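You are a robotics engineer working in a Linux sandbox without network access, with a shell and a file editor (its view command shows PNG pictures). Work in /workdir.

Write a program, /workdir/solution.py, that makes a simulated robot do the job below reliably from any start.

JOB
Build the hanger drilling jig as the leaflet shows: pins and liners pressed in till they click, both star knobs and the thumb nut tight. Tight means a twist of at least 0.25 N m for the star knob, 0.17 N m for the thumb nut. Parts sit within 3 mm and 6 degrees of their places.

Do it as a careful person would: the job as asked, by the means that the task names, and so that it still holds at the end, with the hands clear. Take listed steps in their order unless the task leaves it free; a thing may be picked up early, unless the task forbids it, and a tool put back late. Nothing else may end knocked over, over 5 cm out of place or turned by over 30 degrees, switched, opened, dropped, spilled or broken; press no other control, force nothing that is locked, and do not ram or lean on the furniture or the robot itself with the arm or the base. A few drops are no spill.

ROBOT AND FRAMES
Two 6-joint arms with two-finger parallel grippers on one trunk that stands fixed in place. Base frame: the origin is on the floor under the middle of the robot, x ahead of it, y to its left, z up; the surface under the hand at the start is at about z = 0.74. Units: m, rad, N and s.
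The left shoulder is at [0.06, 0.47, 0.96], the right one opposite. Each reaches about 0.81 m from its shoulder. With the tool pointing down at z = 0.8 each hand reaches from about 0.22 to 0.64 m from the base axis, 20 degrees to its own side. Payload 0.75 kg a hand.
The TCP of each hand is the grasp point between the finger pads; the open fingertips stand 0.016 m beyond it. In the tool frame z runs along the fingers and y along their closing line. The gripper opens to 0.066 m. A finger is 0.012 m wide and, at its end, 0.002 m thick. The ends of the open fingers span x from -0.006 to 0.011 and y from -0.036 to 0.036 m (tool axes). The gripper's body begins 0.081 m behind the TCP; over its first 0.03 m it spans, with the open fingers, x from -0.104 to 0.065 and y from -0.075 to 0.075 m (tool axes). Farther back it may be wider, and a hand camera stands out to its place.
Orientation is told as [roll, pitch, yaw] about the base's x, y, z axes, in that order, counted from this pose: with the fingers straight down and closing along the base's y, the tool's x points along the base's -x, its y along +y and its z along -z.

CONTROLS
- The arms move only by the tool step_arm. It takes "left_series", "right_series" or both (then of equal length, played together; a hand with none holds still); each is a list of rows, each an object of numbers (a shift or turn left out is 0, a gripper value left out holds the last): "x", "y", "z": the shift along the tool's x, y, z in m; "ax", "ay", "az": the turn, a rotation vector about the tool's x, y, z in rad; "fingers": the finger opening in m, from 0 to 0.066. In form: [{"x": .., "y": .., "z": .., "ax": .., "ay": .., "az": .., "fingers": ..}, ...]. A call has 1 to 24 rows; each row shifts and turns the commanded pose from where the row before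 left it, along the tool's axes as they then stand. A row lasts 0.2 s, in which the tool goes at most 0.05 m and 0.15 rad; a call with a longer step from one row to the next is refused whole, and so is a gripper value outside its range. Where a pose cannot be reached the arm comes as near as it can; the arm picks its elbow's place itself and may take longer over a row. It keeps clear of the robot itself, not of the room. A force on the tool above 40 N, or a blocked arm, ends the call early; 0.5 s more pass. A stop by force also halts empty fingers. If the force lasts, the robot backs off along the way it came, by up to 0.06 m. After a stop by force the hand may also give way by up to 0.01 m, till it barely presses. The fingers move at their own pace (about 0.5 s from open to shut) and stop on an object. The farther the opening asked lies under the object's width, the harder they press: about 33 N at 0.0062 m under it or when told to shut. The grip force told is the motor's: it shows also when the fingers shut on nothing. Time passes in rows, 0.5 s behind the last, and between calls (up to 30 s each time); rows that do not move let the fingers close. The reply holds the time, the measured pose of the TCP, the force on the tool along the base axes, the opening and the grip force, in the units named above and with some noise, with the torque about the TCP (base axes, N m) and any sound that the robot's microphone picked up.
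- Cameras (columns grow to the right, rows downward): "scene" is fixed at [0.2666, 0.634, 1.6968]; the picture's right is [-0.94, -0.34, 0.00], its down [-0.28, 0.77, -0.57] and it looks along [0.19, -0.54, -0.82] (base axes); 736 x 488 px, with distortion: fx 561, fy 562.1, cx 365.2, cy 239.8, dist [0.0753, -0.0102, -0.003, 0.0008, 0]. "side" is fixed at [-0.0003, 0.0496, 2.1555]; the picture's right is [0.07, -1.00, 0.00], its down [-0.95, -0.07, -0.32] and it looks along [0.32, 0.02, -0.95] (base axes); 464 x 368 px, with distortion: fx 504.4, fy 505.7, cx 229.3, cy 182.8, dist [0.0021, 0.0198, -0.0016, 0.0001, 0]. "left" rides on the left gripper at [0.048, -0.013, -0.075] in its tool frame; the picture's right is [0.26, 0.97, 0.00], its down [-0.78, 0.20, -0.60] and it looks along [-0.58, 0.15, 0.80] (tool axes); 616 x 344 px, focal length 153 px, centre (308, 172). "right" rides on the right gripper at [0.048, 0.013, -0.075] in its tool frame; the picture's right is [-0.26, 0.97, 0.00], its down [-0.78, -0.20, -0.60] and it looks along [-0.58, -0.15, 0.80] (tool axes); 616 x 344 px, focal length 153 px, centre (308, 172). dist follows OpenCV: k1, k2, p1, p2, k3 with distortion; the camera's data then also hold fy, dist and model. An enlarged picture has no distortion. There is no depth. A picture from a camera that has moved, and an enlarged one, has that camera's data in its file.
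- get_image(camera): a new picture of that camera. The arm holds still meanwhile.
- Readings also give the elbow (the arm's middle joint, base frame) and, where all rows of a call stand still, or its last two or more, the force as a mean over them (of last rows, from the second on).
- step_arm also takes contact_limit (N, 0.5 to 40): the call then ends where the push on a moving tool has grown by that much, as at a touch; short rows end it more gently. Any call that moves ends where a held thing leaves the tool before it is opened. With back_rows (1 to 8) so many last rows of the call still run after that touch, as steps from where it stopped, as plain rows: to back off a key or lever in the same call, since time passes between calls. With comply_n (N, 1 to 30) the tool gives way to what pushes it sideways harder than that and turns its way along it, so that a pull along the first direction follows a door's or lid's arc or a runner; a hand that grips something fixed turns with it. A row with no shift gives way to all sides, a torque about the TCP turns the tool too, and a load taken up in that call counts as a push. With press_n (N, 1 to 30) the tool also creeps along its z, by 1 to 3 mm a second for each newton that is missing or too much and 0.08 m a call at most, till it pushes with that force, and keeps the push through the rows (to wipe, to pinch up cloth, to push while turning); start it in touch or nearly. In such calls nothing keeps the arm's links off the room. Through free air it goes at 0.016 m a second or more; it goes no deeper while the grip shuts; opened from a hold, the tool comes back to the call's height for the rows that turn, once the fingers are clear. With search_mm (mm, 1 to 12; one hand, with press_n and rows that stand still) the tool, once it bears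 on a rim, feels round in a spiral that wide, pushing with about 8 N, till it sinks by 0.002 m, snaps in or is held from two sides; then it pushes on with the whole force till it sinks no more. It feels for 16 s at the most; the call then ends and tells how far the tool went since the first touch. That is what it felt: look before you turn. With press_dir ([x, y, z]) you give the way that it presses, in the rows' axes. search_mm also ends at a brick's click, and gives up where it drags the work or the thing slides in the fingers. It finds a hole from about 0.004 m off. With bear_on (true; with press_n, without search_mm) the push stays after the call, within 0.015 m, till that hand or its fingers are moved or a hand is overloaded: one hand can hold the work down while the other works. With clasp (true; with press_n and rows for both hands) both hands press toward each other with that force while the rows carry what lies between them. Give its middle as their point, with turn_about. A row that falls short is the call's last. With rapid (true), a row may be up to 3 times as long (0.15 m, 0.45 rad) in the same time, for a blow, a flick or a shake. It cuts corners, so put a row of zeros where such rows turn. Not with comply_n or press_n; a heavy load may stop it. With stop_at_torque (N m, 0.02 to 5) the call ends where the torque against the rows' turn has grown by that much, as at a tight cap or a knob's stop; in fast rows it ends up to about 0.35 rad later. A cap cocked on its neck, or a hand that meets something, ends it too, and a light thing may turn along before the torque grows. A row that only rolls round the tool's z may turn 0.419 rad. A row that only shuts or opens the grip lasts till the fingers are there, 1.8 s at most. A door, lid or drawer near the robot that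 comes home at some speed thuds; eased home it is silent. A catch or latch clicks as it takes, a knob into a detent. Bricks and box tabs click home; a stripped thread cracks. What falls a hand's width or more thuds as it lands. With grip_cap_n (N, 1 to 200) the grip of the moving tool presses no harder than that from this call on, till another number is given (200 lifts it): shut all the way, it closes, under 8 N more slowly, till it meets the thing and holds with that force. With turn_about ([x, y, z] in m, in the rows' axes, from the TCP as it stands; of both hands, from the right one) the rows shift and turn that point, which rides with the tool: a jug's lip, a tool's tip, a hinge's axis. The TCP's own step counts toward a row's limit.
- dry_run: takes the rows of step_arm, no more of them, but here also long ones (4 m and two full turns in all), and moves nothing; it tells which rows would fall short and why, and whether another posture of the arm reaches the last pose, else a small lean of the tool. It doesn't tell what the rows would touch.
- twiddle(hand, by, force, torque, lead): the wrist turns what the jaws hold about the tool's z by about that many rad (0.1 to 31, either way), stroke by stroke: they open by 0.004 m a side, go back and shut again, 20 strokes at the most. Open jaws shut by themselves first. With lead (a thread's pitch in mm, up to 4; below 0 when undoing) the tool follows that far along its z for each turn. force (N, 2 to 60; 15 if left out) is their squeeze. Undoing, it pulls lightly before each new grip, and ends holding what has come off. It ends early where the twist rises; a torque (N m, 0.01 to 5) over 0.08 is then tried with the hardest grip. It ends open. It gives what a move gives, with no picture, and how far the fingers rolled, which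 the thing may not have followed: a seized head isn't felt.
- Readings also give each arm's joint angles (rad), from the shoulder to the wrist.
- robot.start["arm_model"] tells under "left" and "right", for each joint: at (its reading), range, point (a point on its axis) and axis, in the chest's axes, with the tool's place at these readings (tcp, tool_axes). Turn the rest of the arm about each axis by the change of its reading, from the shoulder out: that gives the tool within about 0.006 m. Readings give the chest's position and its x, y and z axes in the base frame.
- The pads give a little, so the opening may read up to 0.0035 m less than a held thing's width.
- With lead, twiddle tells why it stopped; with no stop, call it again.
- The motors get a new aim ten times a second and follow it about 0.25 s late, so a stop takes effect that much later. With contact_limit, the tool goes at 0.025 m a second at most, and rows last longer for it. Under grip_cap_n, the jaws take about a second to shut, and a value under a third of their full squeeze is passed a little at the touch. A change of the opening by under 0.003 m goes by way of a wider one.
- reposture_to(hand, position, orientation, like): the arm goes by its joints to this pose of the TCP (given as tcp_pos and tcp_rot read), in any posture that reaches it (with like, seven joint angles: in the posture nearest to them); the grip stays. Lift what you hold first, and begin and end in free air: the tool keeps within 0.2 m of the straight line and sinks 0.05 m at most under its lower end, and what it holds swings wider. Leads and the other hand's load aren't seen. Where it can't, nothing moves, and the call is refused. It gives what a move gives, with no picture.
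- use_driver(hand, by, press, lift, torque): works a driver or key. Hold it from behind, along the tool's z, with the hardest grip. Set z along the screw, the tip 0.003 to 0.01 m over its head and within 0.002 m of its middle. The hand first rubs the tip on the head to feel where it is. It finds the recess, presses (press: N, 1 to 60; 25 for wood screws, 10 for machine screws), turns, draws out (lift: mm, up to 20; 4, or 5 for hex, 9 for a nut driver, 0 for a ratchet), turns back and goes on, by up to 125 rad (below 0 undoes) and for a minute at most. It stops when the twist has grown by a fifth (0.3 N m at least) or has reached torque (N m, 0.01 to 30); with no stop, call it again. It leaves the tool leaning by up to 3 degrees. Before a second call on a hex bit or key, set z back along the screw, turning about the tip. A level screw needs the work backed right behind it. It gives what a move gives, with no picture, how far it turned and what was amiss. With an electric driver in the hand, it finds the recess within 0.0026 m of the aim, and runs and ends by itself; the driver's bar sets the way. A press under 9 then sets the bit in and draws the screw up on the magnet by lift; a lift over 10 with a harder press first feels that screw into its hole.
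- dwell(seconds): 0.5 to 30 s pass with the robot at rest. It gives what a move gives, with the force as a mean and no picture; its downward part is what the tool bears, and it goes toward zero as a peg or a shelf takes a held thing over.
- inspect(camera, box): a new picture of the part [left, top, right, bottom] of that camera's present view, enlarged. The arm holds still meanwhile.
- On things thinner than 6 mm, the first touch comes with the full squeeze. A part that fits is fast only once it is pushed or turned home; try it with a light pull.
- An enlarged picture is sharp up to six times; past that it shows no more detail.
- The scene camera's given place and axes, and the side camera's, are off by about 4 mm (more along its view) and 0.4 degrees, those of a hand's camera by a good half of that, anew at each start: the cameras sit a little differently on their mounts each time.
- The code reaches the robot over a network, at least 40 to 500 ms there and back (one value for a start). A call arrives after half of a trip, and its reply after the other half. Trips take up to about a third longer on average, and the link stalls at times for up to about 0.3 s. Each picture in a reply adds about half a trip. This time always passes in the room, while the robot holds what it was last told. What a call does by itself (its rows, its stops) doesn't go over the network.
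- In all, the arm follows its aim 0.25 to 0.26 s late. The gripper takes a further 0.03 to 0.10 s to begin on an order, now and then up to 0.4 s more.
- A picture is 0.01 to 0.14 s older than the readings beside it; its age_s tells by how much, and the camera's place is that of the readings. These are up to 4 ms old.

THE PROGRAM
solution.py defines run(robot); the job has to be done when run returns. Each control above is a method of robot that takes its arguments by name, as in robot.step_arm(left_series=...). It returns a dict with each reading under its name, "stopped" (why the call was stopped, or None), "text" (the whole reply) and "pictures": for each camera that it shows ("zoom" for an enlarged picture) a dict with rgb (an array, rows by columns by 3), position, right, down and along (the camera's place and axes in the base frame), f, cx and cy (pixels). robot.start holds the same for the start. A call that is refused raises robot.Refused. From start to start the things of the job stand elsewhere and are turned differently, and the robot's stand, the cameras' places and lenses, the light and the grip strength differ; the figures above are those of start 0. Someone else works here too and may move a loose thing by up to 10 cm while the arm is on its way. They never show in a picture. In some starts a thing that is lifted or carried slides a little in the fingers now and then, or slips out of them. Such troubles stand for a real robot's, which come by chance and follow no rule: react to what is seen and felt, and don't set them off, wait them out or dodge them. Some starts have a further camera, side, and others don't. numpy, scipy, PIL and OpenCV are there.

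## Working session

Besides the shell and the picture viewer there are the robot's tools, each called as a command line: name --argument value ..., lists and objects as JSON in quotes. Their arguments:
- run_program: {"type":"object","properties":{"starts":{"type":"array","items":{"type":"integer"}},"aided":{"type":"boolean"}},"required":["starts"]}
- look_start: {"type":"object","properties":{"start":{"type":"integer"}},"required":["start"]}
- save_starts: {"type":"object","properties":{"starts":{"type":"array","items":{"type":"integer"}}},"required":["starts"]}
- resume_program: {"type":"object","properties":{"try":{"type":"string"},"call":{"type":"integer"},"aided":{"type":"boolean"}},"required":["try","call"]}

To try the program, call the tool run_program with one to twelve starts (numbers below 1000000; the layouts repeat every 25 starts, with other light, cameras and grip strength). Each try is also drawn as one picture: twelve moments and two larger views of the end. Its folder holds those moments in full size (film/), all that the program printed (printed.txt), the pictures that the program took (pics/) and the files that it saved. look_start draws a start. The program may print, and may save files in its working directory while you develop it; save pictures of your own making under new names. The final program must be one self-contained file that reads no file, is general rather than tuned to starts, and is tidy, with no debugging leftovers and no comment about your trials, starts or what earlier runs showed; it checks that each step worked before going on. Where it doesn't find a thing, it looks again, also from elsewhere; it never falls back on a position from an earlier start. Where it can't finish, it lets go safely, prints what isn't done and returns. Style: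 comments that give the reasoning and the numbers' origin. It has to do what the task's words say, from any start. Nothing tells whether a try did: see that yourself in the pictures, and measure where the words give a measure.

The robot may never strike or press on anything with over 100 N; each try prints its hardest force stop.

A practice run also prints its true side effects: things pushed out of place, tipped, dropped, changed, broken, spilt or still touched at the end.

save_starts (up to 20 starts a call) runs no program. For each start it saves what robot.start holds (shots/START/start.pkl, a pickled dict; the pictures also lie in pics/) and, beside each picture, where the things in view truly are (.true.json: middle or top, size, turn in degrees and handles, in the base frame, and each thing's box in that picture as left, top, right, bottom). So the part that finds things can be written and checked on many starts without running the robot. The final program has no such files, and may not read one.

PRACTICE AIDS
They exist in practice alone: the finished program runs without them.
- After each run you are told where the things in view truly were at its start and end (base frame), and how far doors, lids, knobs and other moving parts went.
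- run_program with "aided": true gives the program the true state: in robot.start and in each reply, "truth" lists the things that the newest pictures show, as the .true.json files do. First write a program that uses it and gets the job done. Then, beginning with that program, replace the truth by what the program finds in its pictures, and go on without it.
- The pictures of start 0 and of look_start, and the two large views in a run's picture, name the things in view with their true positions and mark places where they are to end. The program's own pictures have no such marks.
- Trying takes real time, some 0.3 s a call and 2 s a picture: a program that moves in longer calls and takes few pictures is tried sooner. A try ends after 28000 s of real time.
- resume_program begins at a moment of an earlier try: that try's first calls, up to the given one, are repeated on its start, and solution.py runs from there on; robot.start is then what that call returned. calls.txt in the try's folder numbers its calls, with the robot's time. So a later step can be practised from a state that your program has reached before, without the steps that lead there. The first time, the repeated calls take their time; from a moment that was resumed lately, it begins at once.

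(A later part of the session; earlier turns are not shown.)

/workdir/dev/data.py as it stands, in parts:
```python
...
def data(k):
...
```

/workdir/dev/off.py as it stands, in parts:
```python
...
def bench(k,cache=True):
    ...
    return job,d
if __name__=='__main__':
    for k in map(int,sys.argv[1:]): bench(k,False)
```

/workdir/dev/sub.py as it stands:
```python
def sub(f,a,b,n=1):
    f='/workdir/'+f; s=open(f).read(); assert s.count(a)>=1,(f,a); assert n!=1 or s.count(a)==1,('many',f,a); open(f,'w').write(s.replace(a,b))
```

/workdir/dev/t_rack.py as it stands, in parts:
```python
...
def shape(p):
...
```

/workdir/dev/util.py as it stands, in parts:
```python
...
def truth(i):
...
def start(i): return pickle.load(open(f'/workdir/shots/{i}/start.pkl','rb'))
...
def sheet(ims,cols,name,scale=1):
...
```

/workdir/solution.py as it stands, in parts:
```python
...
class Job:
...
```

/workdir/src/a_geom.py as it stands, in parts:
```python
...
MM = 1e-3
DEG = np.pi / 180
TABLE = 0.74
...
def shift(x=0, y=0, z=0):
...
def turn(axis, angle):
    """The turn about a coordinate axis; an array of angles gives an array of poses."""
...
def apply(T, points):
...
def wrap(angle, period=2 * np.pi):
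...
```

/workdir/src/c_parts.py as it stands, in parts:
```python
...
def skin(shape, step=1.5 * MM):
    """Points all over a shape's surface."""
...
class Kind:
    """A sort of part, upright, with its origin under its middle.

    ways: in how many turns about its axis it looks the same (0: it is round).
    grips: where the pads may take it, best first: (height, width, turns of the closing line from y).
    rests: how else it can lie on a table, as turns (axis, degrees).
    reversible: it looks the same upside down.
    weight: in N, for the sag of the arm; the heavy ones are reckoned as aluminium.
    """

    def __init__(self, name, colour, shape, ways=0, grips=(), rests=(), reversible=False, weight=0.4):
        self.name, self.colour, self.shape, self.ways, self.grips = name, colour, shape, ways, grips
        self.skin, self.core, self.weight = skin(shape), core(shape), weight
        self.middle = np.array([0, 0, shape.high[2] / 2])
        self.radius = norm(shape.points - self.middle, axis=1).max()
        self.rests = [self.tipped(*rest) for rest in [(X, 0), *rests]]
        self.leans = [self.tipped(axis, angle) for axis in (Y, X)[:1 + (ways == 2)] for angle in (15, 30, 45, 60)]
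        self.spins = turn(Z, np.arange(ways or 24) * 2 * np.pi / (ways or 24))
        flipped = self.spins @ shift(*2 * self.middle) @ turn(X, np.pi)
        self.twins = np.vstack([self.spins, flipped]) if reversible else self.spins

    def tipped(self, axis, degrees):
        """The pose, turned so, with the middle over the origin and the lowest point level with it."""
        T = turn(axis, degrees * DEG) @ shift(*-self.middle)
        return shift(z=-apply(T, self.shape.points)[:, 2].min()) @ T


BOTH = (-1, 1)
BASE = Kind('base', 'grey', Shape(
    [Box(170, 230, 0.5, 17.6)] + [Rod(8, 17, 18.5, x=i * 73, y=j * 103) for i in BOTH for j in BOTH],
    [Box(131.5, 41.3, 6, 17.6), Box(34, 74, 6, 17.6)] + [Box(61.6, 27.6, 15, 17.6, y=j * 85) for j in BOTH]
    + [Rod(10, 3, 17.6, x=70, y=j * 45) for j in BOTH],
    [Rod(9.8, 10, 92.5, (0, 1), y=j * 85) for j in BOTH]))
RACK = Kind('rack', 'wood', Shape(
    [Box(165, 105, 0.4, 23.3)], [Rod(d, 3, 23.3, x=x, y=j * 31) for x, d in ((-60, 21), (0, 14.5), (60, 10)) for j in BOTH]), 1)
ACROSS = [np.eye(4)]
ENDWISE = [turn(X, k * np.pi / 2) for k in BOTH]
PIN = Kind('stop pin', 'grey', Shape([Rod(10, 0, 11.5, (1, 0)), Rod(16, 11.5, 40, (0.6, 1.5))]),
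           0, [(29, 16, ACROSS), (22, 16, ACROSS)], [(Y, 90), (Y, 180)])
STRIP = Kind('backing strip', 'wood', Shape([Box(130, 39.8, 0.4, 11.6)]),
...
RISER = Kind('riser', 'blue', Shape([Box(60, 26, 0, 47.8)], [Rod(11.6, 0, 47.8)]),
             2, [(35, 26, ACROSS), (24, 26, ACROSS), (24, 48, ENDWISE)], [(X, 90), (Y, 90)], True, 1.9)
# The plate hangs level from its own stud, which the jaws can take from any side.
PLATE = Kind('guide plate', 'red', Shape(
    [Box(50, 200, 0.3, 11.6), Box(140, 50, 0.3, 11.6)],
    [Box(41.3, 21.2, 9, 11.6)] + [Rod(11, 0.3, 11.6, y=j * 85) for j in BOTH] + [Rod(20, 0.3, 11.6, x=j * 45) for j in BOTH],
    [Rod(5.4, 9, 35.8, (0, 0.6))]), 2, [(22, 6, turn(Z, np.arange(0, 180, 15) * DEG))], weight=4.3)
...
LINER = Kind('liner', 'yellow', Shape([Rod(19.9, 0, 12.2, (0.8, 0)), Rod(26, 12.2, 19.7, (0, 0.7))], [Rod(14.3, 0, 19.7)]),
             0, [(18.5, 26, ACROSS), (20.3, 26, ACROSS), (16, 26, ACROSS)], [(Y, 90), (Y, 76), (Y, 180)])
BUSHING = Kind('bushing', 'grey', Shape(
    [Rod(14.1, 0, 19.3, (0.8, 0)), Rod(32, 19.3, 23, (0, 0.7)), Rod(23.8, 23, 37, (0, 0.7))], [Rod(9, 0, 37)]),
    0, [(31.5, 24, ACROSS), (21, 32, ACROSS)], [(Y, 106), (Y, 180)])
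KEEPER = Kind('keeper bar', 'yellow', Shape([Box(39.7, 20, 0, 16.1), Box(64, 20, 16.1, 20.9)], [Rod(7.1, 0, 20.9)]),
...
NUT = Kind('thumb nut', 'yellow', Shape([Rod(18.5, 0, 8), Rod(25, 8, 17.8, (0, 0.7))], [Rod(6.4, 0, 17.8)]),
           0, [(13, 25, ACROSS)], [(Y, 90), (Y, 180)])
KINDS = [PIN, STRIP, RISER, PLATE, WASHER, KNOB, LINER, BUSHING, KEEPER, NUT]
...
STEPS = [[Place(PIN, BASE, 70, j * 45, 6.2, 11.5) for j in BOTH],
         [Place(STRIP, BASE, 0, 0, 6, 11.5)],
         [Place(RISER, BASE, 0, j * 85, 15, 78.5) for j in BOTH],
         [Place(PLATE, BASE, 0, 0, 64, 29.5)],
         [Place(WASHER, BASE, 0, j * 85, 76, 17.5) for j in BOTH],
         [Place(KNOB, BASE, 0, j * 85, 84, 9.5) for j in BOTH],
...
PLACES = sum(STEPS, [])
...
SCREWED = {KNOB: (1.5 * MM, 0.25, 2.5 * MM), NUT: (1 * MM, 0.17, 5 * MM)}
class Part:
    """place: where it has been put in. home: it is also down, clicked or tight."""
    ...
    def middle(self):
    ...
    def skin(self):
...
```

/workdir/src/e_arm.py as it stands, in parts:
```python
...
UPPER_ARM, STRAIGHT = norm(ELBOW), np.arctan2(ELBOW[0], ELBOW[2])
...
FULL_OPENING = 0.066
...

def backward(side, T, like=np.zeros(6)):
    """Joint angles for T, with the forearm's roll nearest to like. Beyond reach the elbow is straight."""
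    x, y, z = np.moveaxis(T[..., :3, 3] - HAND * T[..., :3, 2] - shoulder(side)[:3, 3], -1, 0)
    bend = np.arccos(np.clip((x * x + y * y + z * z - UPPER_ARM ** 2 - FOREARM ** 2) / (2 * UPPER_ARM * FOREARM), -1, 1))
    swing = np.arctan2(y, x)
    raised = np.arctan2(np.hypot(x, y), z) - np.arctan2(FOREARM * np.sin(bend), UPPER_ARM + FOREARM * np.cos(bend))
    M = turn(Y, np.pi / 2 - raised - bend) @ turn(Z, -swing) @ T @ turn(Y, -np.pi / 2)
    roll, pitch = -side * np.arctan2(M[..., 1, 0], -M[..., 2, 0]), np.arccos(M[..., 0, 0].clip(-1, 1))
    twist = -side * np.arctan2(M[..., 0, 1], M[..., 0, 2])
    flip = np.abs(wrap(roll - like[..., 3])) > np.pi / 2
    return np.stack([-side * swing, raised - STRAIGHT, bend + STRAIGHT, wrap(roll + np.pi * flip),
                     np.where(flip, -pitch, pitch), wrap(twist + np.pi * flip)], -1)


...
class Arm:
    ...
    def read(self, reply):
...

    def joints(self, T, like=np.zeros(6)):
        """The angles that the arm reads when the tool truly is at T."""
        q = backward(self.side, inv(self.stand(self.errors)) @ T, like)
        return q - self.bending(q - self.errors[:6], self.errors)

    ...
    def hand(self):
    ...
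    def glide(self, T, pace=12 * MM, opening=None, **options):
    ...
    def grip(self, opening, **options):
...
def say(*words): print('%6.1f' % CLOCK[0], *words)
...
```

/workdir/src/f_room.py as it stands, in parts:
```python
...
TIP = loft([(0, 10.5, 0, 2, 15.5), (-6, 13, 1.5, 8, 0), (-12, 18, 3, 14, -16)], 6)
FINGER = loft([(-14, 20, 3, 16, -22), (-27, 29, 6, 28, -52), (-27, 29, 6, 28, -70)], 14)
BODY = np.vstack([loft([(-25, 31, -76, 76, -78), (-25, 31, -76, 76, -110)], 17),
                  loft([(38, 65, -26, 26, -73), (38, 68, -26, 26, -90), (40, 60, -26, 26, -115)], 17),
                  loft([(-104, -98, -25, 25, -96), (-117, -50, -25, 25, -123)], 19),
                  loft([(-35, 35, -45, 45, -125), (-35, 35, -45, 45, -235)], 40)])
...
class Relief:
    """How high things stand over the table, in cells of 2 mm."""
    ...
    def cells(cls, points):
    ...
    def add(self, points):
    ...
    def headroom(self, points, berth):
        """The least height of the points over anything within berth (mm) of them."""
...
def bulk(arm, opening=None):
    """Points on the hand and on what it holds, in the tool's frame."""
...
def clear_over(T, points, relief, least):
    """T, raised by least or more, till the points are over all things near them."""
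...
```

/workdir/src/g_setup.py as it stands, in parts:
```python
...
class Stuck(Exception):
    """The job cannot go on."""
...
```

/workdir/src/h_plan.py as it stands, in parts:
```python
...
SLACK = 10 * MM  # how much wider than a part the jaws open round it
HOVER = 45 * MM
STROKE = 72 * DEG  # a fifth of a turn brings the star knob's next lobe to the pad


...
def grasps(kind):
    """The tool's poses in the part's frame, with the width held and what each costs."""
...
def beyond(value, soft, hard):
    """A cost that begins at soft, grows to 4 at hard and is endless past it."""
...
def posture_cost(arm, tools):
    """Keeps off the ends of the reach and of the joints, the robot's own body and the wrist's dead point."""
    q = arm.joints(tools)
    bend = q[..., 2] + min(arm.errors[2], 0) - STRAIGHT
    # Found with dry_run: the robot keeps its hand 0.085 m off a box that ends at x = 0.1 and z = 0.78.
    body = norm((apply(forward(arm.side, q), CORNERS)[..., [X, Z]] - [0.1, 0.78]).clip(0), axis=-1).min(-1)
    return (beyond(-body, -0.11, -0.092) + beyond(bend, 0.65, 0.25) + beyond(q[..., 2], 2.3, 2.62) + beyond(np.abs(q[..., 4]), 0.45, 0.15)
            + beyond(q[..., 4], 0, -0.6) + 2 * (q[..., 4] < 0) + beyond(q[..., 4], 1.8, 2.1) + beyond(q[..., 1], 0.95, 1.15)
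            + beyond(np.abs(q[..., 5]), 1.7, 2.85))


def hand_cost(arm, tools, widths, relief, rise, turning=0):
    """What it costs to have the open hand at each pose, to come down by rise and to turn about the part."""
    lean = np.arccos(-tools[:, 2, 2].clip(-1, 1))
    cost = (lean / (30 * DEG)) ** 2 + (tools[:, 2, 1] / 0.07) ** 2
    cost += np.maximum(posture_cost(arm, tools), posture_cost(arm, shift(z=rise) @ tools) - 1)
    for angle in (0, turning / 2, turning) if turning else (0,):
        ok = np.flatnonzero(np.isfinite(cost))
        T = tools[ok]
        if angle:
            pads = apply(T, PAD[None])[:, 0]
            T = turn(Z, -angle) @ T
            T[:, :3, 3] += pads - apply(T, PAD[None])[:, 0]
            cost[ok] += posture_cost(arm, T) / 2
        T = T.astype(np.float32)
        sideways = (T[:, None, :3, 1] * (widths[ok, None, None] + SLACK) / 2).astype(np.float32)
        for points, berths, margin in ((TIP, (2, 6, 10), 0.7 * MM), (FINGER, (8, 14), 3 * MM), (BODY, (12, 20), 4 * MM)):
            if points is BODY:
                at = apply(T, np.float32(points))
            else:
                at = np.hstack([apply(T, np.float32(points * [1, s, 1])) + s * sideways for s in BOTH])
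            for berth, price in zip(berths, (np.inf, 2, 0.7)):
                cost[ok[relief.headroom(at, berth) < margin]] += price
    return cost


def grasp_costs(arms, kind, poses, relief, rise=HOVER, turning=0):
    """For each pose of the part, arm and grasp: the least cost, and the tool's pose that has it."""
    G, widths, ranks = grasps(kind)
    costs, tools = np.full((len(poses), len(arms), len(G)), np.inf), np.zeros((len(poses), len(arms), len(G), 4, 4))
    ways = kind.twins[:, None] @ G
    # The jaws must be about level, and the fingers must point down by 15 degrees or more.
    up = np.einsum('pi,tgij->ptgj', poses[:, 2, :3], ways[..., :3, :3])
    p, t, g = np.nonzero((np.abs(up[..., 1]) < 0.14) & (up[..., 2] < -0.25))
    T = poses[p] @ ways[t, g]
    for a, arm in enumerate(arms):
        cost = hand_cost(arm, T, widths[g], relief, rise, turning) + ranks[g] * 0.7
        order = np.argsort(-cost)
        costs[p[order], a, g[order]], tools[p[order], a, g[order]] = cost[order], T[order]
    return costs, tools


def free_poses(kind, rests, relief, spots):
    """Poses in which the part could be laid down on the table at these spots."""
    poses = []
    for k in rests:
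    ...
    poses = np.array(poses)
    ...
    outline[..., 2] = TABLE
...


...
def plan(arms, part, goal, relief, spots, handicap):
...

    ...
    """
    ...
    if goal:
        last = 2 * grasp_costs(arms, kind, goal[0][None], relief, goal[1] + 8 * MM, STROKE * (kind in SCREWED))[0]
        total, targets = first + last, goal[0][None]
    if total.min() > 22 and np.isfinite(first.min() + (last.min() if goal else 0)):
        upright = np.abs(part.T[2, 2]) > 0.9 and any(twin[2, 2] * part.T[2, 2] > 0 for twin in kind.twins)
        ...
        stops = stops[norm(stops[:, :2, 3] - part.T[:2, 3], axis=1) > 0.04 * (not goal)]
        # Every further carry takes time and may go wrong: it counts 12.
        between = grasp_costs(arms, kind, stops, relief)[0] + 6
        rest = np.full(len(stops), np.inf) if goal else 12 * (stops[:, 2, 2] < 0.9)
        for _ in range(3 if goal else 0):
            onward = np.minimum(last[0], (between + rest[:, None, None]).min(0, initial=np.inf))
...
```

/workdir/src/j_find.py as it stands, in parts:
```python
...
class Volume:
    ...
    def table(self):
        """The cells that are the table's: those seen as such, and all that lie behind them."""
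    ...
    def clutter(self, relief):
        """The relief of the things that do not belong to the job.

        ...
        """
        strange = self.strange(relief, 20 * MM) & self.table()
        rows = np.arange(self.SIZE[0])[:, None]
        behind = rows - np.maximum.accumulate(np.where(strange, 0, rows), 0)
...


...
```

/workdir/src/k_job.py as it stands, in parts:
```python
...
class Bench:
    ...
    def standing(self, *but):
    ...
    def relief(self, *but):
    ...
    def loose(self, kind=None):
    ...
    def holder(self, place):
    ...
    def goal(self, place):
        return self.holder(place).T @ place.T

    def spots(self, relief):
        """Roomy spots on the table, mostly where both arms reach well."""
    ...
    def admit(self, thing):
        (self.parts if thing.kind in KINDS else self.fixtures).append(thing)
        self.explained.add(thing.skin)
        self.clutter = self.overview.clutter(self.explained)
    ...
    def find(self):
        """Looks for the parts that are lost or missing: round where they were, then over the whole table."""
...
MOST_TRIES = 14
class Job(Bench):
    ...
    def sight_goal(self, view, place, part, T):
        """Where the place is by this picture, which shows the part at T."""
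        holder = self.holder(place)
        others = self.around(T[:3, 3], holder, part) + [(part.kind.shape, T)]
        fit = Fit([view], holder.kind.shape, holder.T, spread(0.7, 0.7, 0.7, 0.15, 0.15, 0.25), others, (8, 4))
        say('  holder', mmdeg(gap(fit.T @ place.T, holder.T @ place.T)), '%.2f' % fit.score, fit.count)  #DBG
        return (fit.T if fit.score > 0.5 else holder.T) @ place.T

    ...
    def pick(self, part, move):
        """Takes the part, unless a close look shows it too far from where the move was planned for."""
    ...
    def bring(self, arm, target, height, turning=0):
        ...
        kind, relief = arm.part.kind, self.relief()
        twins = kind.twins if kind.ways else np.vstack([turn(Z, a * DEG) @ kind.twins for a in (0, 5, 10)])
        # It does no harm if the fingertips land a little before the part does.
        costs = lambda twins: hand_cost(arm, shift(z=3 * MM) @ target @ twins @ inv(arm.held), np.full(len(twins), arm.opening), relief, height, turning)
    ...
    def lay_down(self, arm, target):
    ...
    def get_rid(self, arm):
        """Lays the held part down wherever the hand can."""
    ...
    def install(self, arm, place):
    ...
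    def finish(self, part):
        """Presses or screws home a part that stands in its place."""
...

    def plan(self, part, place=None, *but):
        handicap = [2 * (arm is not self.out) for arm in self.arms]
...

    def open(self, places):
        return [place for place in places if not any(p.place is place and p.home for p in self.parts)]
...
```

```bash
cd /workdir/dev; python3 - <<'E'
from sub import sub
sub('src/h_plan.py','''        cost = hand_cost(arm, T, widths[g], relief, rise, turning) + ranks[g] * 0.7
''','''        batches = np.array_split(np.arange(len(T)), len(T) // 4000 + 1)
        cost = np.concatenate([hand_cost(arm, T[b], widths[g[b]], relief, rise, turning) for b in batches]) + ranks[g] * 0.7
''')
E
cat > t_map.py <<'E'
from off import *
def top(job,s=1.6):
    h=(job.clutter.heights-TABLE); st=job.standing().heights-TABLE; im=np.zeros(h.shape+(3,),np.uint8)+40
    im[...,0]=np.clip(h/.1*160+60*(h>.001)+40,0,255); im[...,1]=im[...,2]=np.clip(st/.06*160+50*(st>.001)+40,0,255)
    im=cv2.resize(im[::-1,::-1],None,fx=s,fy=s,interpolation=cv2.INTER_NEAREST)
    px=lambda p:(int((750-(p[1]+.75)/.002)*s),int((425-(p[0]-.1)/.002)*s))
    for p in job.parts:
        c=grasp_costs(job.arms,p.kind,p.T[None],job.relief(p))[0].min()
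        cv2.putText(im,p.kind.name.split()[-1][:4]+'%.0f'%c,px(p.middle+[-.02,.02,0]),0,.42,(255,255,0) if c<15 else (255,80,255),1,cv2.LINE_AA)
    return im[int(90*s):int(360*s),int(115*s):int(560*s)]
if __name__=='__main__': sheet([top(bench(int(k))[0]) for k in sys.argv[1:]],2,'a')
E
python3 t_map.py 0 1 3 4 6 7
```

```text
(no output)
```

View /workdir/pics/a.png

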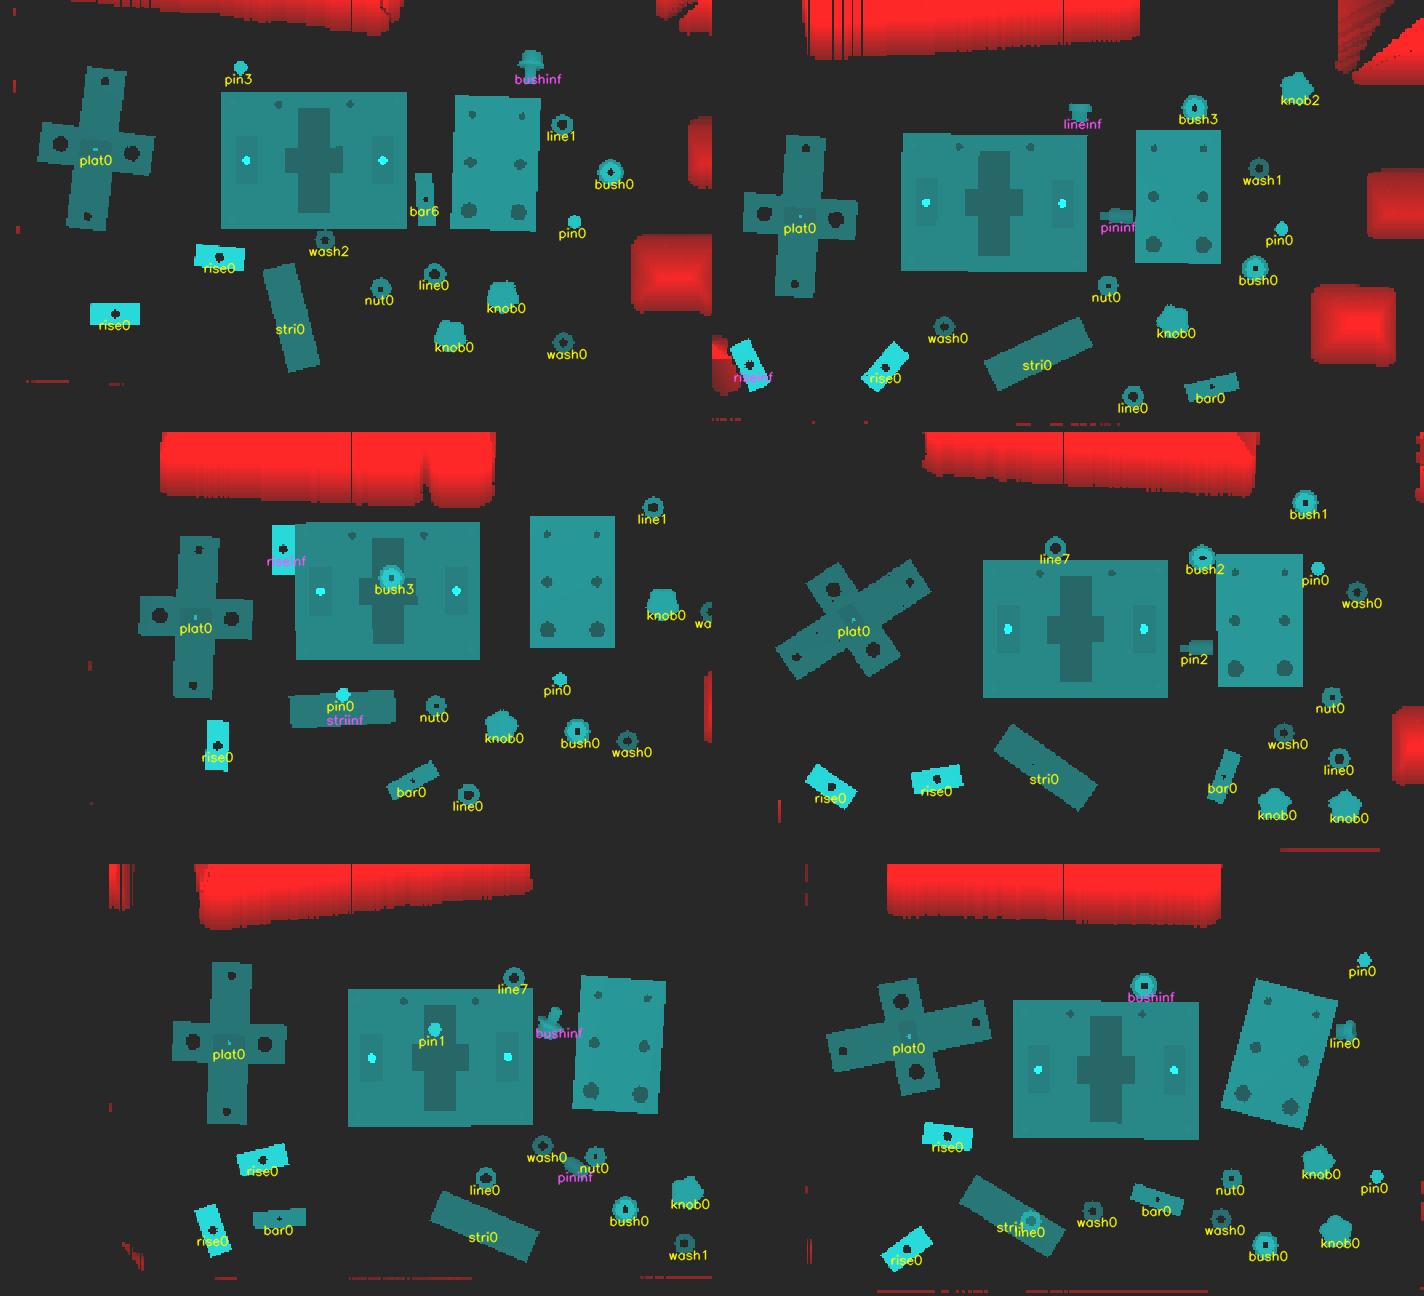

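```bash
cd /workdir/dev; cat > t_why.py <<'E'
from off import *
def why(job,p,top=2):
    kind=p.kind; relief=job.relief(p); G,widths,ranks=grasps(kind)
    tw=kind.twins if kind.ways else np.vstack([turn(Z,a*DEG)@kind.twins for a in (0,5,10)])
    T=(p.T@tw[:,None]@G); ok=(np.abs(T[...,2,1])<.14)&(T[...,2,2]<-.25); t,g=np.nonzero(ok); T=T[ok]
    print(kind.name,np.rint(p.middle*1e3),p.T[:3,2])
    for arm in job.arms:
        pc=posture_cost(arm,T); i=np.flatnonzero(np.isfinite(pc))
        if not len(i): print('  ',arm.name,'no posture'); continue
        TT=T[i]; side=TT[:,None,:3,1]*(widths[g[i],None,None]+SLACK)/2; cl=[]
        for pts,m in ((TIP,.7),(FINGER,3),(BODY,4)):
            at=apply(TT,pts) if pts is BODY else np.hstack([apply(TT,pts*[1,s,1])+s*side for s in BOTH])
            cl.append(sum((relief.headroom(at,b)>=m*MM)*2 for b in range(0,16,2))-2)
        cl=np.array(cl).T; q=arm.joints(TT)
        for j in np.argsort(-(cl-[2,8,12]).min(1)+.01*pc[i])[:top]:
            z=TT[j,:3,2]; print('  ',arm.name,len(i),'clear',cl[j],'lean %.0f yaw %.0f'%(np.degrees(np.arccos(-z[2])),np.degrees(np.arctan2(z[1],z[0]))),'rank',ranks[g[i[j]]],'posture %.1f'%pc[i[j]],'bend %.2f'%(q[j,2]-STRAIGHT),'q4 %.2f'%q[j,4])
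if __name__=='__main__':
  for k in map(int,sys.argv[1:]):
    job,d=bench(k); print('==',k)
    for p in job.parts:
        if grasp_costs(job.arms,p.kind,p.T[None],job.relief(p))[0].min()>12: why(job,p)
E
export OMP_NUM_THREADS=1 OPENBLAS_NUM_THREADS=1; (python3 t_why.py 0 1 2 3 4 5 6 7 8 9 > /tmp/o1 2>&1 &  python3 t_why.py 10 11 12 13 14 15 16 17 18 19 >/tmp/o2 2>&1; wait); cat /tmp/o1 /tmp/o2
```

```text
== 0
bushing [ 686. -144.  756.] [ 0.95 -0.11 -0.28]
   left no posture
   right no posture
== 1
riser [314. 473. 764.] [-0. -0.  1.]
   left 97 clear [-2  6 14] lean 10 yaw 26 rank 0 posture 5.6 bend 2.41 q4 0.30
   left 97 clear [-2  2 14] lean 5 yaw 26 rank 0 posture 4.4 bend 2.35 q4 0.40
   right no posture
liner [629.  61. 752.] [ 1.   -0.07  0.01]
   left no posture
   right no posture
stop pin [500.  14. 747.] [-0.04 -1.   -0.01]
   left 98 clear [-2  8  8] lean 20 yaw -78 rank 1 posture 2.4 bend 0.65 q4 0.94
   left 98 clear [-2 14 14] lean 20 yaw -78 rank 0 posture 3.1 bend 0.61 q4 0.96
   right 74 clear [-2 14 14] lean 26 yaw 78 rank 0 posture 3.4 bend 0.57 q4 0.90
   right 74 clear [-2 14 14] lean 30 yaw 88 rank 0 posture 4.2 bend 0.56 q4 0.93
== 2
== 3
riser [623. 167. 764.] [ 0. -0.  1.]
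   left 67 clear [14  0 14] lean 20 yaw 1 rank 0 posture 2.2 bend 0.53 q4 1.02
   left 67 clear [14  0 14] lean 15 yaw 1 rank 0 posture 6.5 bend 0.44 q4 1.14
   right no posture
backing strip [424.  92. 746.] [-0. -0.  1.]
   left 108 clear [-2  6 14] lean 45 yaw -86 rank 1 posture 0.6 bend 1.56 q4 0.58
   left 108 clear [-2  6 14] lean 45 yaw -86 rank 0 posture 0.7 bend 1.55 q4 0.58
   right 52 clear [-2  4 14] lean 45 yaw 94 rank 1 posture 1.7 bend 0.81 q4 0.74
   right 52 clear [-2  4 14] lean 45 yaw 94 rank 0 posture 1.8 bend 0.81 q4 0.74
== 4
== 5
liner [622. -44. 750.] [-0.   -0.01  1.  ]
   left no posture
   right 349 clear [-2 14 10] lean 40 yaw 50 rank 1 posture 5.2 bend 0.66 q4 0.55
   right 349 clear [ 2 14  6] lean 40 yaw 25 rank 1 posture 5.2 bend 0.67 q4 0.53
== 6
bushing [ 573. -169.  756.] [-0.87  0.41 -0.27]
   left no posture
   right 166 clear [-2  8 14] lean 12 yaw -1 rank 1 posture 0.4 bend 0.92 q4 0.91
   right 166 clear [-2  8  8] lean 11 yaw -26 rank 1 posture 0.4 bend 0.79 q4 1.06
stop pin [ 394. -196.  747.] [-0.56 -0.83 -0.01]
   left no posture
   right 144 clear [-2 14 14] lean 10 yaw -124 rank 0 posture 0.0 bend 1.46 q4 0.95
   right 144 clear [-2 14 14] lean 15 yaw -124 rank 0 posture 0.0 bend 1.37 q4 1.07
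== 7
bushing [618. -20. 759.] [-0. -0.  1.]
   left no posture
   right 174 clear [14 14 14] lean 40 yaw 25 rank 0 posture 6.9 bend 0.57 q4 0.55
   right 174 clear [14 14 14] lean 40 yaw 30 rank 0 posture 7.3 bend 0.60 q4 0.51
== 8
== 9
backing strip [340. 121. 746.] [-0.  0.  1.]
   left 136 clear [-2 -2  8] lean 35 yaw -90 rank 0 posture 0.0 bend 1.86 q4 0.46
   left 136 clear [ 2 -2 14] lean 15 yaw 90 rank 1 posture 0.0 bend 1.21 q4 1.15
   right 68 clear [ 2 -2 14] lean 50 yaw 90 rank 1 posture 0.2 bend 1.06 q4 0.50
   right 68 clear [ 2 -2 14] lean 45 yaw 90 rank 1 posture 0.2 bend 1.00 q4 0.52
== 10
== 11
== 12
== 13
bushing [621.  -7. 758.] [ 0.01 -0.01  1.  ]
   left 47 clear [14 14  2] lean 54 yaw -50 rank 0 posture 5.1 bend 0.71 q4 0.25
   left 47 clear [14 14  2] lean 59 yaw -50 rank 0 posture 5.7 bend 0.78 q4 0.20
   right 35 clear [14 14 10] lean 50 yaw 35 rank 0 posture 4.6 bend 0.63 q4 0.33
   right 35 clear [14 14  8] lean 50 yaw 45 rank 0 posture 4.6 bend 0.63 q4 0.33
== 14
== 15
== 16
== 17
== 18
== 19
bushing [626.  -0. 758.] [-0.   -0.01  1.  ]
   left no posture
   right 60 clear [14 14  2] lean 50 yaw 45 rank 0 posture 4.1 bend 0.65 q4 0.33
   right 60 clear [14 14  2] lean 55 yaw 45 rank 0 posture 5.7 bend 0.75 q4 0.19
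```

```bash
cd /workdir; cat > /tmp/ed.py <<'E'
import sys; sys.path.insert(0,'/workdir/dev')
from sub import sub
S='src/'
A=S+'e_arm.py'
sub(A,'''def backward(side, T, like=np.zeros(6)):
    """Joint angles for T, with the forearm's roll nearest to like. Beyond reach the elbow is straight."""
''','''def backward(side, T, like=None):
    """Joint angles for T. Beyond reach the elbow is straight.

    Of the wrist's two postures it takes the one nearer to like, or else the one bent downwards
    unless that rolls the forearm almost over.
    """
''')
sub(A,'''    flip = np.abs(wrap(roll - like[..., 3])) > np.pi / 2
''','''    flip = np.abs(roll) > 2.2 if like is None else np.abs(wrap(roll - like[3])) > np.pi / 2
''')
sub(A,'def joints(self, T, like=np.zeros(6)):','def joints(self, T, like=None):')
P=S+'h_plan.py'
sub(P,'beyond(q[..., 1], 0.95, 1.15)','beyond(q[..., 1], 0.97, 1.18)')
sub(P,'''            + beyond(np.abs(q[..., 5]), 1.7, 2.85))''','''            + beyond(np.abs(q[..., 3]), 1.3, 2.4) + beyond(np.abs(q[..., 5]), 1.7, 2.85))''')
sub(P,'''        for points, berths, margin in ((TIP, (2, 6, 10), 0.7 * MM), (FINGER, (8, 14), 3 * MM), (BODY, (12, 20), 4 * MM)):''','''        for points, margin, prices in BERTHS:''')
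sub(P,'''            for berth, price in zip(berths, (np.inf, 2, 0.7)):''','''            for berth, price in prices.items():''')
sub(P,'''STROKE = 72 * DEG''','''# For the fingertips, the fingers and the body of the hand: the least height over things, and what
# it costs to pass them closer than so many millimetres.
BERTHS = [(TIP, 0.7 * MM, {2: np.inf, 4: 1.5, 6: 1.5, 10: 0.7}), (FINGER, 3 * MM, {4: np.inf, 8: 5, 14: 2}),
          (BODY, 4 * MM, {6: np.inf, 12: 5, 20: 2})]
STROKE = 72 * DEG''')
sub(P,'''    ways = kind.twins[:, None] @ G
''','''    ways = (kind.fine_twins if len(poses) == 1 else kind.twins)[:, None] @ G
''')
C=S+'c_parts.py'
sub(C,'''        self.spins = turn(Z, np.arange(ways or 24) * 2 * np.pi / (ways or 24))
        flipped = self.spins @ shift(*2 * self.middle) @ turn(X, np.pi)
        self.twins = np.vstack([self.spins, flipped]) if reversible else self.spins
''','''        spins = turn(Z, np.arange(ways or 72) * 2 * np.pi / (ways or 72))
        self.fine_twins = np.vstack([spins] + reversible * [spins @ shift(*2 * self.middle) @ turn(X, np.pi)])
        self.twins = self.fine_twins[::1 if ways else 3]
''')
sub(C,'''ENDWISE = [turn(X, k * np.pi / 2) for k in BOTH]
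''','''ENDWISE = [turn(X, k * np.pi / 2) for k in BOTH]
ASIDE = [shift(2.5 * MM)]  # a little off the axis, where the fingertips would else touch something
''')
sub(C,'''0, [(29, 16, ACROSS), (22, 16, ACROSS)], [(Y, 90), (Y, 180)])''','''0, [(29, 16, ACROSS), (22, 16, ACROSS), (29, 16, ASIDE), (35, 16, ACROSS), (20, 40, [ASIDE[0] @ ENDWISE[0]])],
           [(Y, 90), (Y, 180)])''')
sub(C,'''2, [(35, 26, ACROSS), (24, 26, ACROSS), (24, 48, ENDWISE)], [(X, 90), (Y, 90)], True, 1.9)''','''2, [(35, 26, ACROSS), (24, 26, ACROSS), (24, 48, ENDWISE), (43, 26, ACROSS), (43, 26, [shift(k * 16 * MM) for k in BOTH])],
             [(X, 90), (Y, 90)], True, 1.9)''')
sub(C,'''0, [(18.5, 26, ACROSS), (20.3, 26, ACROSS), (16, 26, ACROSS)], [(Y, 90), (Y, 76), (Y, 180)])''','''0, [(18.5, 26, ACROSS), (20.3, 26, ACROSS), (16, 26, ACROSS), (20.3, 26, ASIDE), (10, 20, ENDWISE[:1])],
             [(Y, 90), (Y, 76), (Y, 180)])''')
sub(C,'''0, [(31.5, 24, ACROSS), (21, 32, ACROSS)], [(Y, 106), (Y, 180)])''','''0, [(31.5, 24, ACROSS), (21, 32, ACROSS), (35, 24, ACROSS), (31.5, 24, ASIDE), (6, 14, ACROSS)], [(Y, 106), (Y, 180)])''')
sub(C,'''0, [(13, 25, ACROSS)], [(Y, 90), (Y, 180)])''','''0, [(13, 25, ACROSS), (15, 25, ACROSS), (9, 18, ENDWISE[:1])], [(Y, 90), (Y, 180)])''')
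K=S+'k_job.py'
sub(K,'''        twins = kind.twins if kind.ways else np.vstack([turn(Z, a * DEG) @ kind.twins for a in (0, 5, 10)])
''','''        twins = kind.fine_twins
''')
sub(K,'''        (self.parts if thing.kind in KINDS else self.fixtures).append(thing)
''','''        sunk = TABLE - apply(thing.T, thing.kind.shape.points)[:, 2].min()
        thing.T = shift(z=sunk * (sunk > -1.5 * MM)) @ thing.T
        (self.parts if thing.kind in KINDS else self.fixtures).append(thing)
''')
sub(S+'j_find.py','''        strange = self.strange(relief, 20 * MM) & self.table()
''','''        # Tall things hide some of the table round them from all views.
        strange = self.strange(relief, 20 * MM) & self.table() & (relief.headroom(self.floor[:, :, None], 36) > -30 * MM)
''')
E
python3 /tmp/ed.py; cd dev; sed -i 's/^    tw=kind.twins if.*/    tw=kind.fine_twins/; s/(cl-\[2,8,12\])/(cl-[2,4,6])/' t_why.py; export OMP_NUM_THREADS=1 OPENBLAS_NUM_THREADS=1; (python3 t_why.py 0 1 3 5 > /tmp/o1 2>&1 &  python3 t_why.py 6 7 13 19 >/tmp/o2 2>&1; wait); cat /tmp/o1 /tmp/o2
```

```text
== 0
== 1
liner [629.  61. 753.] [ 1.   -0.07  0.01]
   left 4 clear [ 4 -2 -2] lean 51 yaw -8 rank 2 posture 3.8 bend 0.68 q4 0.55
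   left 4 clear [ 6 -2 -2] lean 56 yaw -8 rank 2 posture 3.8 bend 0.70 q4 0.54
   right no posture
== 3
backing strip [424.  92. 745.] [-0. -0.  1.]
   left 160 clear [-2  0 14] lean 30 yaw -86 rank 0 posture 0.0 bend 1.43 q4 0.53
   left 160 clear [-2  2 14] lean 25 yaw -86 rank 0 posture 0.0 bend 1.38 q4 0.57
   right 70 clear [-2  4 14] lean 45 yaw 94 rank 1 posture 1.1 bend 0.81 q4 0.74
   right 70 clear [-2  4 14] lean 45 yaw 94 rank 0 posture 1.2 bend 0.81 q4 0.74
== 5
liner [622. -44. 750.] [-0.   -0.01  1.  ]
   left no posture
   right 606 clear [ 4 14  8] lean 40 yaw 15 rank 1 posture 4.3 bend 0.58 q4 0.66
   right 606 clear [ 2 14  6] lean 40 yaw 15 rank 3 posture 3.8 bend 0.61 q4 0.65
== 6
== 7
== 13
== 19
```

```bash
cd /workdir; cat > /tmp/ed.py <<'E'
import sys; sys.path.insert(0,'/workdir/dev')
from sub import sub
S='src/'
C=S+'c_parts.py'
sub(C,'''(20.3, 26, ASIDE), (10, 20, ENDWISE[:1])],''','''(20.3, 26, ASIDE), (10, 20, ENDWISE[:1]),
                 (10, 29, [shift(y=1.5 * MM) @ turn(X, 40 * DEG)])],''')
sub(C,'''(31.5, 24, ASIDE), (6, 14, ACROSS)], [(Y, 106), (Y, 180)])''','''(31.5, 24, ASIDE), (6, 14, ACROSS),
        (18.5, 41, [shift(y=2.5 * MM) @ turn(X, 63 * DEG)])], [(Y, 106), (Y, 180)])''')
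sub(C,'''(9, 18, ENDWISE[:1])], [(Y, 90), (Y, 180)])''','''(9, 18, ENDWISE[:1]), (9, 28, [shift(y=1.5 * MM) @ turn(X, 39 * DEG)])],
           [(Y, 90), (Y, 180)])''')
sub(C,'''    grips: where the pads may take it, best first: (height, width, turns of the closing line from y).
''','''    grips: where the pads may take it, best first: (height, width, poses of the closing line from y).
        The last ones, from end to end or from corner to corner, only serve to shift one that lies awkwardly.
''')
K=S+'k_job.py'
sub(K,'''        return self.holder(place).T @ place.T
''','''        holder = self.holder(place)
        if holder.kind is BASE or holder.place:
            return holder.T @ place.T
        return self.goal(next(other for other in PLACES if other.kind is holder.kind)) @ place.T
''')
s=open(K).read()
a=s.index('    def plan(self, part'); b=s.index('    def open(self')
s=s[:a]+'''    def strain(self, part, place, relief):
        """The least cost of taking the part, plus that of putting it in its place, by any grasps."""
        cost = grasp_costs(self.arms, part.kind, part.T[None], relief)[0].min()
        return cost + (placing_costs(self.arms, part.kind, self.goal(place), place.depth, relief).min() if place else 0)

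    def in_the_way(self, part, place):
        """A loose part that lies on this one, or on the base once that is to be covered, or that hems the hand in."""
        under = Relief()
        under.add(part.skin)
        if place and place.kind in LARGE:
            under.add(self.holder(place).skin)
        ends = [part.middle, self.goal(place)[:3, 3]] if place else [part.middle]
        others = sorted((p for p in self.loose() if p is not part), key=lambda p: min(norm(p.middle - end) for end in ends))
        for other in others:
            if under.heights[under.cells(other.middle)] > TABLE and other.skin[:, 2].min() > TABLE + 2 * MM + (part.skin[:, 2].min() - TABLE):
                return other
        strain = self.strain(part, place, self.relief(part))
        if strain > CARRY and self.strain(part, place, self.relief(part, *others[:5])) < strain - CARRY:
            return min(others[:5], key=lambda other: self.strain(part, place, self.relief(part, other)))

    def next_move(self, part, place, depth=2):
        """On the way to bringing the part to the place, or aside: the part to move next, the move, and
        the place if that move brings it there."""
        if depth and (other := self.in_the_way(part, place)):
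            if found := self.next_move(other, place if other.kind is part.kind else None, depth - 1):
                return found
        handicap = np.array([[2 * (arm is not self.out)] for arm in self.arms])
        # After a mishap the costs are shaken, so that the same grasp is not tried again and again.
        handicap = handicap + 2 * self.mishaps * self.dice.random((2, len(grasps(part.kind)[0])))
        relief = self.relief(part)
        move = plan(self.arms, part, place and (self.goal(place), place.depth), relief, self.spots(relief), handicap)
        return move and (part, move, place if move.last else None)

    def carry(self, part, move, place):
        say('MOVE', part.kind.name, move.arm.name, 'cost %.1f' % move.cost, '' if place else np.rint(move.target[:3, 3] * 1e3))  #DBG
        try:
            if not self.pick(part, move):
                return
            if place:
                self.install(move.arm, place)
            else:
                self.lay_down(move.arm, move.target)
        except Mishap:
            part.lost = not part.place and move.arm.part is not part
            raise

    def make_way(self):
        """Lays a part aside that the jig would wall in before its turn has come; tells whether there was one."""
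        built = self.relief(*self.parts)
        for step in STEPS:
            for part in self.loose(step[0].kind):
                later = self.strain(part, None, built)
                if later > 8 and later > self.strain(part, None, self.relief(*self.parts)) + 3 and (found := self.next_move(part, None)):
                    self.carry(*found)
                    return True
            for place in step:
                built.add(apply(self.goal(place), place.kind.skin))
        return False

    def work(self):
        """Does the next thing that the step needs; tells whether there was any."""
        places = self.open(self.step)
        for part in self.parts:
            if part.place and not part.home:
                self.finish(part)
                return True
        if not places:
            return False
        parts = sorted(self.loose(places[0].kind), key=lambda p: p.middle[1])
        # Of two, the left one goes to the left place.
        for k in (-1, 0)[:len(places)]:
            if found := self.next_move(parts[k], places[k]):
                self.carry(*found)
                return True
        raise Stuck(f'no way was found to bring the {places[0].kind.name} to its place')

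    def rise(self, arm):
        if not arm.part:
            arm.grip(min(arm.opening + 4 * MM, FULL_OPENING))
        arm.glide(clear_over(arm.hand, bulk(arm), self.relief(), 15 * MM * (arm.hand[2, 3] < 0.88)))

    def recover(self):
        """Leaves the hand empty and clear of things, and finds what has gone astray."""
        self.rise(self.out)
        if self.out.part:
            self.get_rid(self.out)
        self.find()

    def persist(self, task):
        """Calls the task till it has nothing left to do."""
        self.mishaps, troubled = 0, False
        for _ in range(MOST_TRIES):
            try:
                if troubled:
                    self.recover()
                troubled = False
                if not task():
                    return
            except Mishap as mishap:
                print(f'Trying again: {mishap}.')
                troubled, self.mishaps = True, self.mishaps + 1
        raise Stuck('too many tries')

    def build(self):
        self.persist(self.make_way)
        for self.step in STEPS:
            self.persist(self.work)

'''+s[b:]
open(K,'w').write(s)
P=S+'h_plan.py'
sub(P,'''def free_poses(''','''def placing_costs(arms, kind, goal, depth, relief):
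    """Putting in is the finer work, so its costs count double."""
    return 2 * grasp_costs(arms, kind, goal[None], relief, depth + 8 * MM, STROKE * (kind in SCREWED))[0]


def free_poses(''')
sub(P,'''        last = 2 * grasp_costs(arms, kind, goal[0][None], relief, goal[1] + 8 * MM, STROKE * (kind in SCREWED))[0]
''','''        last = placing_costs(arms, kind, *goal, relief)
''')
sub(P,'''    if total.min() > 22 and np.isfinite(first.min() + (last.min() if goal else 0)):''','''    if total.min() > first.min() + (last.min() + CARRY if goal else 0):''')
sub(P,'''        # Every further carry takes time and may go wrong: it counts 12.
        between = grasp_costs(arms, kind, stops, relief)[0] + 6
        rest = np.full(len(stops), np.inf) if goal else 12 * (stops[:, 2, 2] < 0.9)
''','''        between = grasp_costs(arms, kind, stops, relief)[0] + CARRY / 2
        rest = np.full(len(stops), np.inf) if goal else CARRY * (stops[:, 2, 2] < 0.9)
''')
sub(P,'''HOVER = 45 * MM
''','''HOVER = 45 * MM
CARRY = 12  # the cost of one more carry, which takes time and may go wrong
''')
E
python3 /tmp/ed.py; cd dev; cat > t_plan.py <<'E'
from off import *
def walk(k,verbose=False):
    job,d=bench(k); out=[]; t0=time.time()
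    def carry(part,m,place):
        job.out=m.arm
        if verbose or not place or m.cost>18: out.append('%s%s:%s%.0f'%(part.kind.name.split()[-1],'' if place else '>' if m.target[2,2]>.9 else '~',m.arm.name[0],m.cost))
        if place: part.T,part.place,part.home=job.goal(place),place,True
        else: part.T=m.target
    job.carry=carry
    job.persist(job.make_way); out.append('|')
    for job.step in STEPS:
        try: job.persist(job.work)
        except Stuck as e:
            out.append('STUCK(%s %s)'%(job.step[0].kind.name,[np.rint(p.middle*1e3) for p in job.loose(job.step[0].kind)]))
            for place in job.open(job.step):
                part=job.loose(place.kind)[0]; part.T,part.place,part.home=job.goal(place),place,True
    import resource
    print(k,'base',np.rint(d['base'][:2,3]*1e3),round(time.time()-t0),'s',resource.getrusage(0).ru_maxrss//1000,' '.join(out),flush=True)
if __name__=='__main__':
    for k in map(int,sys.argv[1:]): walk(k)
E
export OMP_NUM_THREADS=1 OPENBLAS_NUM_THREADS=1; (timeout 570 python3 t_plan.py 0 1 2 3 4 5 6 7 > /tmp/o1 2>&1 &  timeout 570 python3 t_plan.py 8 9 10 11 12 13 14 15 16 17 18 19 >/tmp/o2 2>&1; wait); cat /tmp/o1 /tmp/o2
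```

```text
0 base [570. 127.] 70 s 863 | pin>:r21 liner>:r15 bushing~:r40 bushing>:r14 bar>:r22
1 base [517. 168.] 114 s 1128 | pin~:l35 pin>:r15 washer>:r18 knob>:r17 STUCK(liner [array([629.,  61., 753.])]) bushing>:r19
2 base [523.  78.] 22 s 1128 |
3 base [572.  35.] 38 s 1128 bushing>:l12 | pin:l49 STUCK(stop pin [array([ 462., -180.,  760.])]) STUCK(backing strip [array([424.,  92., 745.])]) riser>:l25 washer>:r18 bar>:r23
4 base [524.  66.] 111 s 1294 liner>:l14 | pin~:r28 pin>:r20 washer>:r14 bushing>:r16 nut>:r15
5 base [520. -24.] 29 s 1294 liner>:r27 | riser>:l12 washer:r21
8 base [531.  23.] 27 s 403 | riser>:l13 knob>:r16 liner>:r18
9 base [520.  75.] 21 s 423 | riser>:l6 liner>:r19
10 base [513.  58.] 21 s 448 | pin>:r20 bar>:r16 nut>:r15
11 base [518.  83.] 175 s 1251 | pin>:r19 pin~:r32 washer>:r14 nut>:r15
12 base [520. -35.] 20 s 1251 |
13 base [525. -34.] 100 s 1309 bushing>:r22 | pin~:r32 riser>:l12 knob>:r14
14 base [521. 116.] 48 s 1309 bushing>:l12 | pin>:r17 washer>:r16 washer>:r20
15 base [515. -26.] 29 s 1309 | liner>:r7 strip>:l25 riser>:l12 knob>:r17
16 base [521.  73.] 28 s 1309 | pin>:r17 pin>:r19 knob>:r14 bushing>:r14 bar>:r13
17 base [566.  71.] 22 s 1309 | pin:l21 bushing>:r23 bar>:r17 nut>:r17
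```

```bash
cd /workdir/dev; cat > t_goal.py <<'E'
from off import *
r=types.SimpleNamespace(start=start(2)); r.start.setdefault('stopped',None); r.start.setdefault('text','')
def table(x,y,upto=99):
    job=Job(r); job.fixtures=[Part(BASE,shift(x,y,TABLE)),Part(RACK,shift(x+.009,y-.231,TABLE))]; job.parts=[Part(PLATE,shift(0,2,TABLE))]
    out=[]
    for place in PLACES[:upto]:
        g=job.goal(place); c,T=grasp_costs(job.arms,place.kind,g[None],job.relief(),place.depth+8*MM,STROKE*(place.kind in SCREWED))
        i=np.unravel_index(c.argmin(),c.shape); z=T[i][:3,2]
        out.append('%s %s%.0f/%.0f'%(place.kind.name.split()[-1][:4],'LR'[i[1]],c[i],np.degrees(np.arccos(-z[2]))))
        p=job.parts[0] if place.kind is PLATE else Part(place.kind,g)
        p.T,p.place=g,place
        if p not in job.parts: job.parts.append(p)
    print(x,y,' '.join(out),flush=True)
if __name__=='__main__':
    print([np.rint(data(k)['base'][:2,3]*1e3) for k in (18,19)])
    for x,y in ((.52,0),(.572,.035),(.58,0),(.58,-.035),(.58,.08),(.58,.17)): table(x,y)
E
python3 t_goal.py; grep -h '"jig base\|base' ../shots/3/pics/*scene*.true.json | head -3; python3 -c "
from util import *
for k in range(20): print(k,[(t['name'],t['centre']) for t in truth(k) if 'base' in t['name'] or 'rack' in t['name']],end=' ')"
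```

```text
[array([521.,  75.]), array([523.,  30.])]
0.52 0 pin R7/40 pin L7/40 stri L8/35 rise R0/10 rise L0/10 plat L1/25 wash R0/10 wash L0/10 knob R0/15 knob L0/15 line L1/15 line L4/40 bush L0/20 bush L1/35 bar L4/30 nut L1/35
0.572 0.035 pin Linf/90 pin L18/30 stri L9/45 rise R2/40 rise L0/20 plat L1/30 wash R2/25 wash L0/15 knob R3/45 knob L1/25 line L1/20 line L5/50 bush L0/20 bush L2/40 bar L4/40 nut L2/40
0.58 0 pin Linf/90 pin Linf/90 stri Linf/0 rise R1/30 rise L1/30 plat R2/40 wash R1/20 wash L1/20 knob R2/40 knob L2/35 line L2/30 line L14/55 bush L1/30 bush L6/50 bar L14/55 nut R5/50
0.58 -0.035 pin Linf/90 pin Linf/90 stri R10/45 rise R1/20 rise L2/40 plat R1/30 wash R0/15 wash L2/30 knob R1/25 knob L3/45 line R1/20 line R5/50 bush R1/20 bush R2/40 bar R5/40 nut R2/40
0.58 0.08 pin L7/50 pin L10/30 stri L5/35 rise R8/50 rise L0/10 plat L1/25 wash R2/40 wash L0/10 knob Linf/90 knob L0/15 line L1/10 line L3/40 bush L0/15 bush L1/35 bar L1/30 nut L1/30
0.58 0.17 pin L2/35 pin L2/30 stri L2/10 rise L1/30 rise L0/0 plat L0/10 wash L1/20 wash L0/0 knob L2/35 knob L0/0 line L0/0 line L1/20 bush L0/0 bush L0/20 bar L0/10 nut L0/15
0 [] 1 [] 2 [] 3 [] 4 [] 5 [] 6 [] 7 [] 8 [] 9 [] 10 [] 11 [] 12 [] 13 [] 14 [] 15 [] 16 [] 17 [] 18 [] 19 [] 
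```

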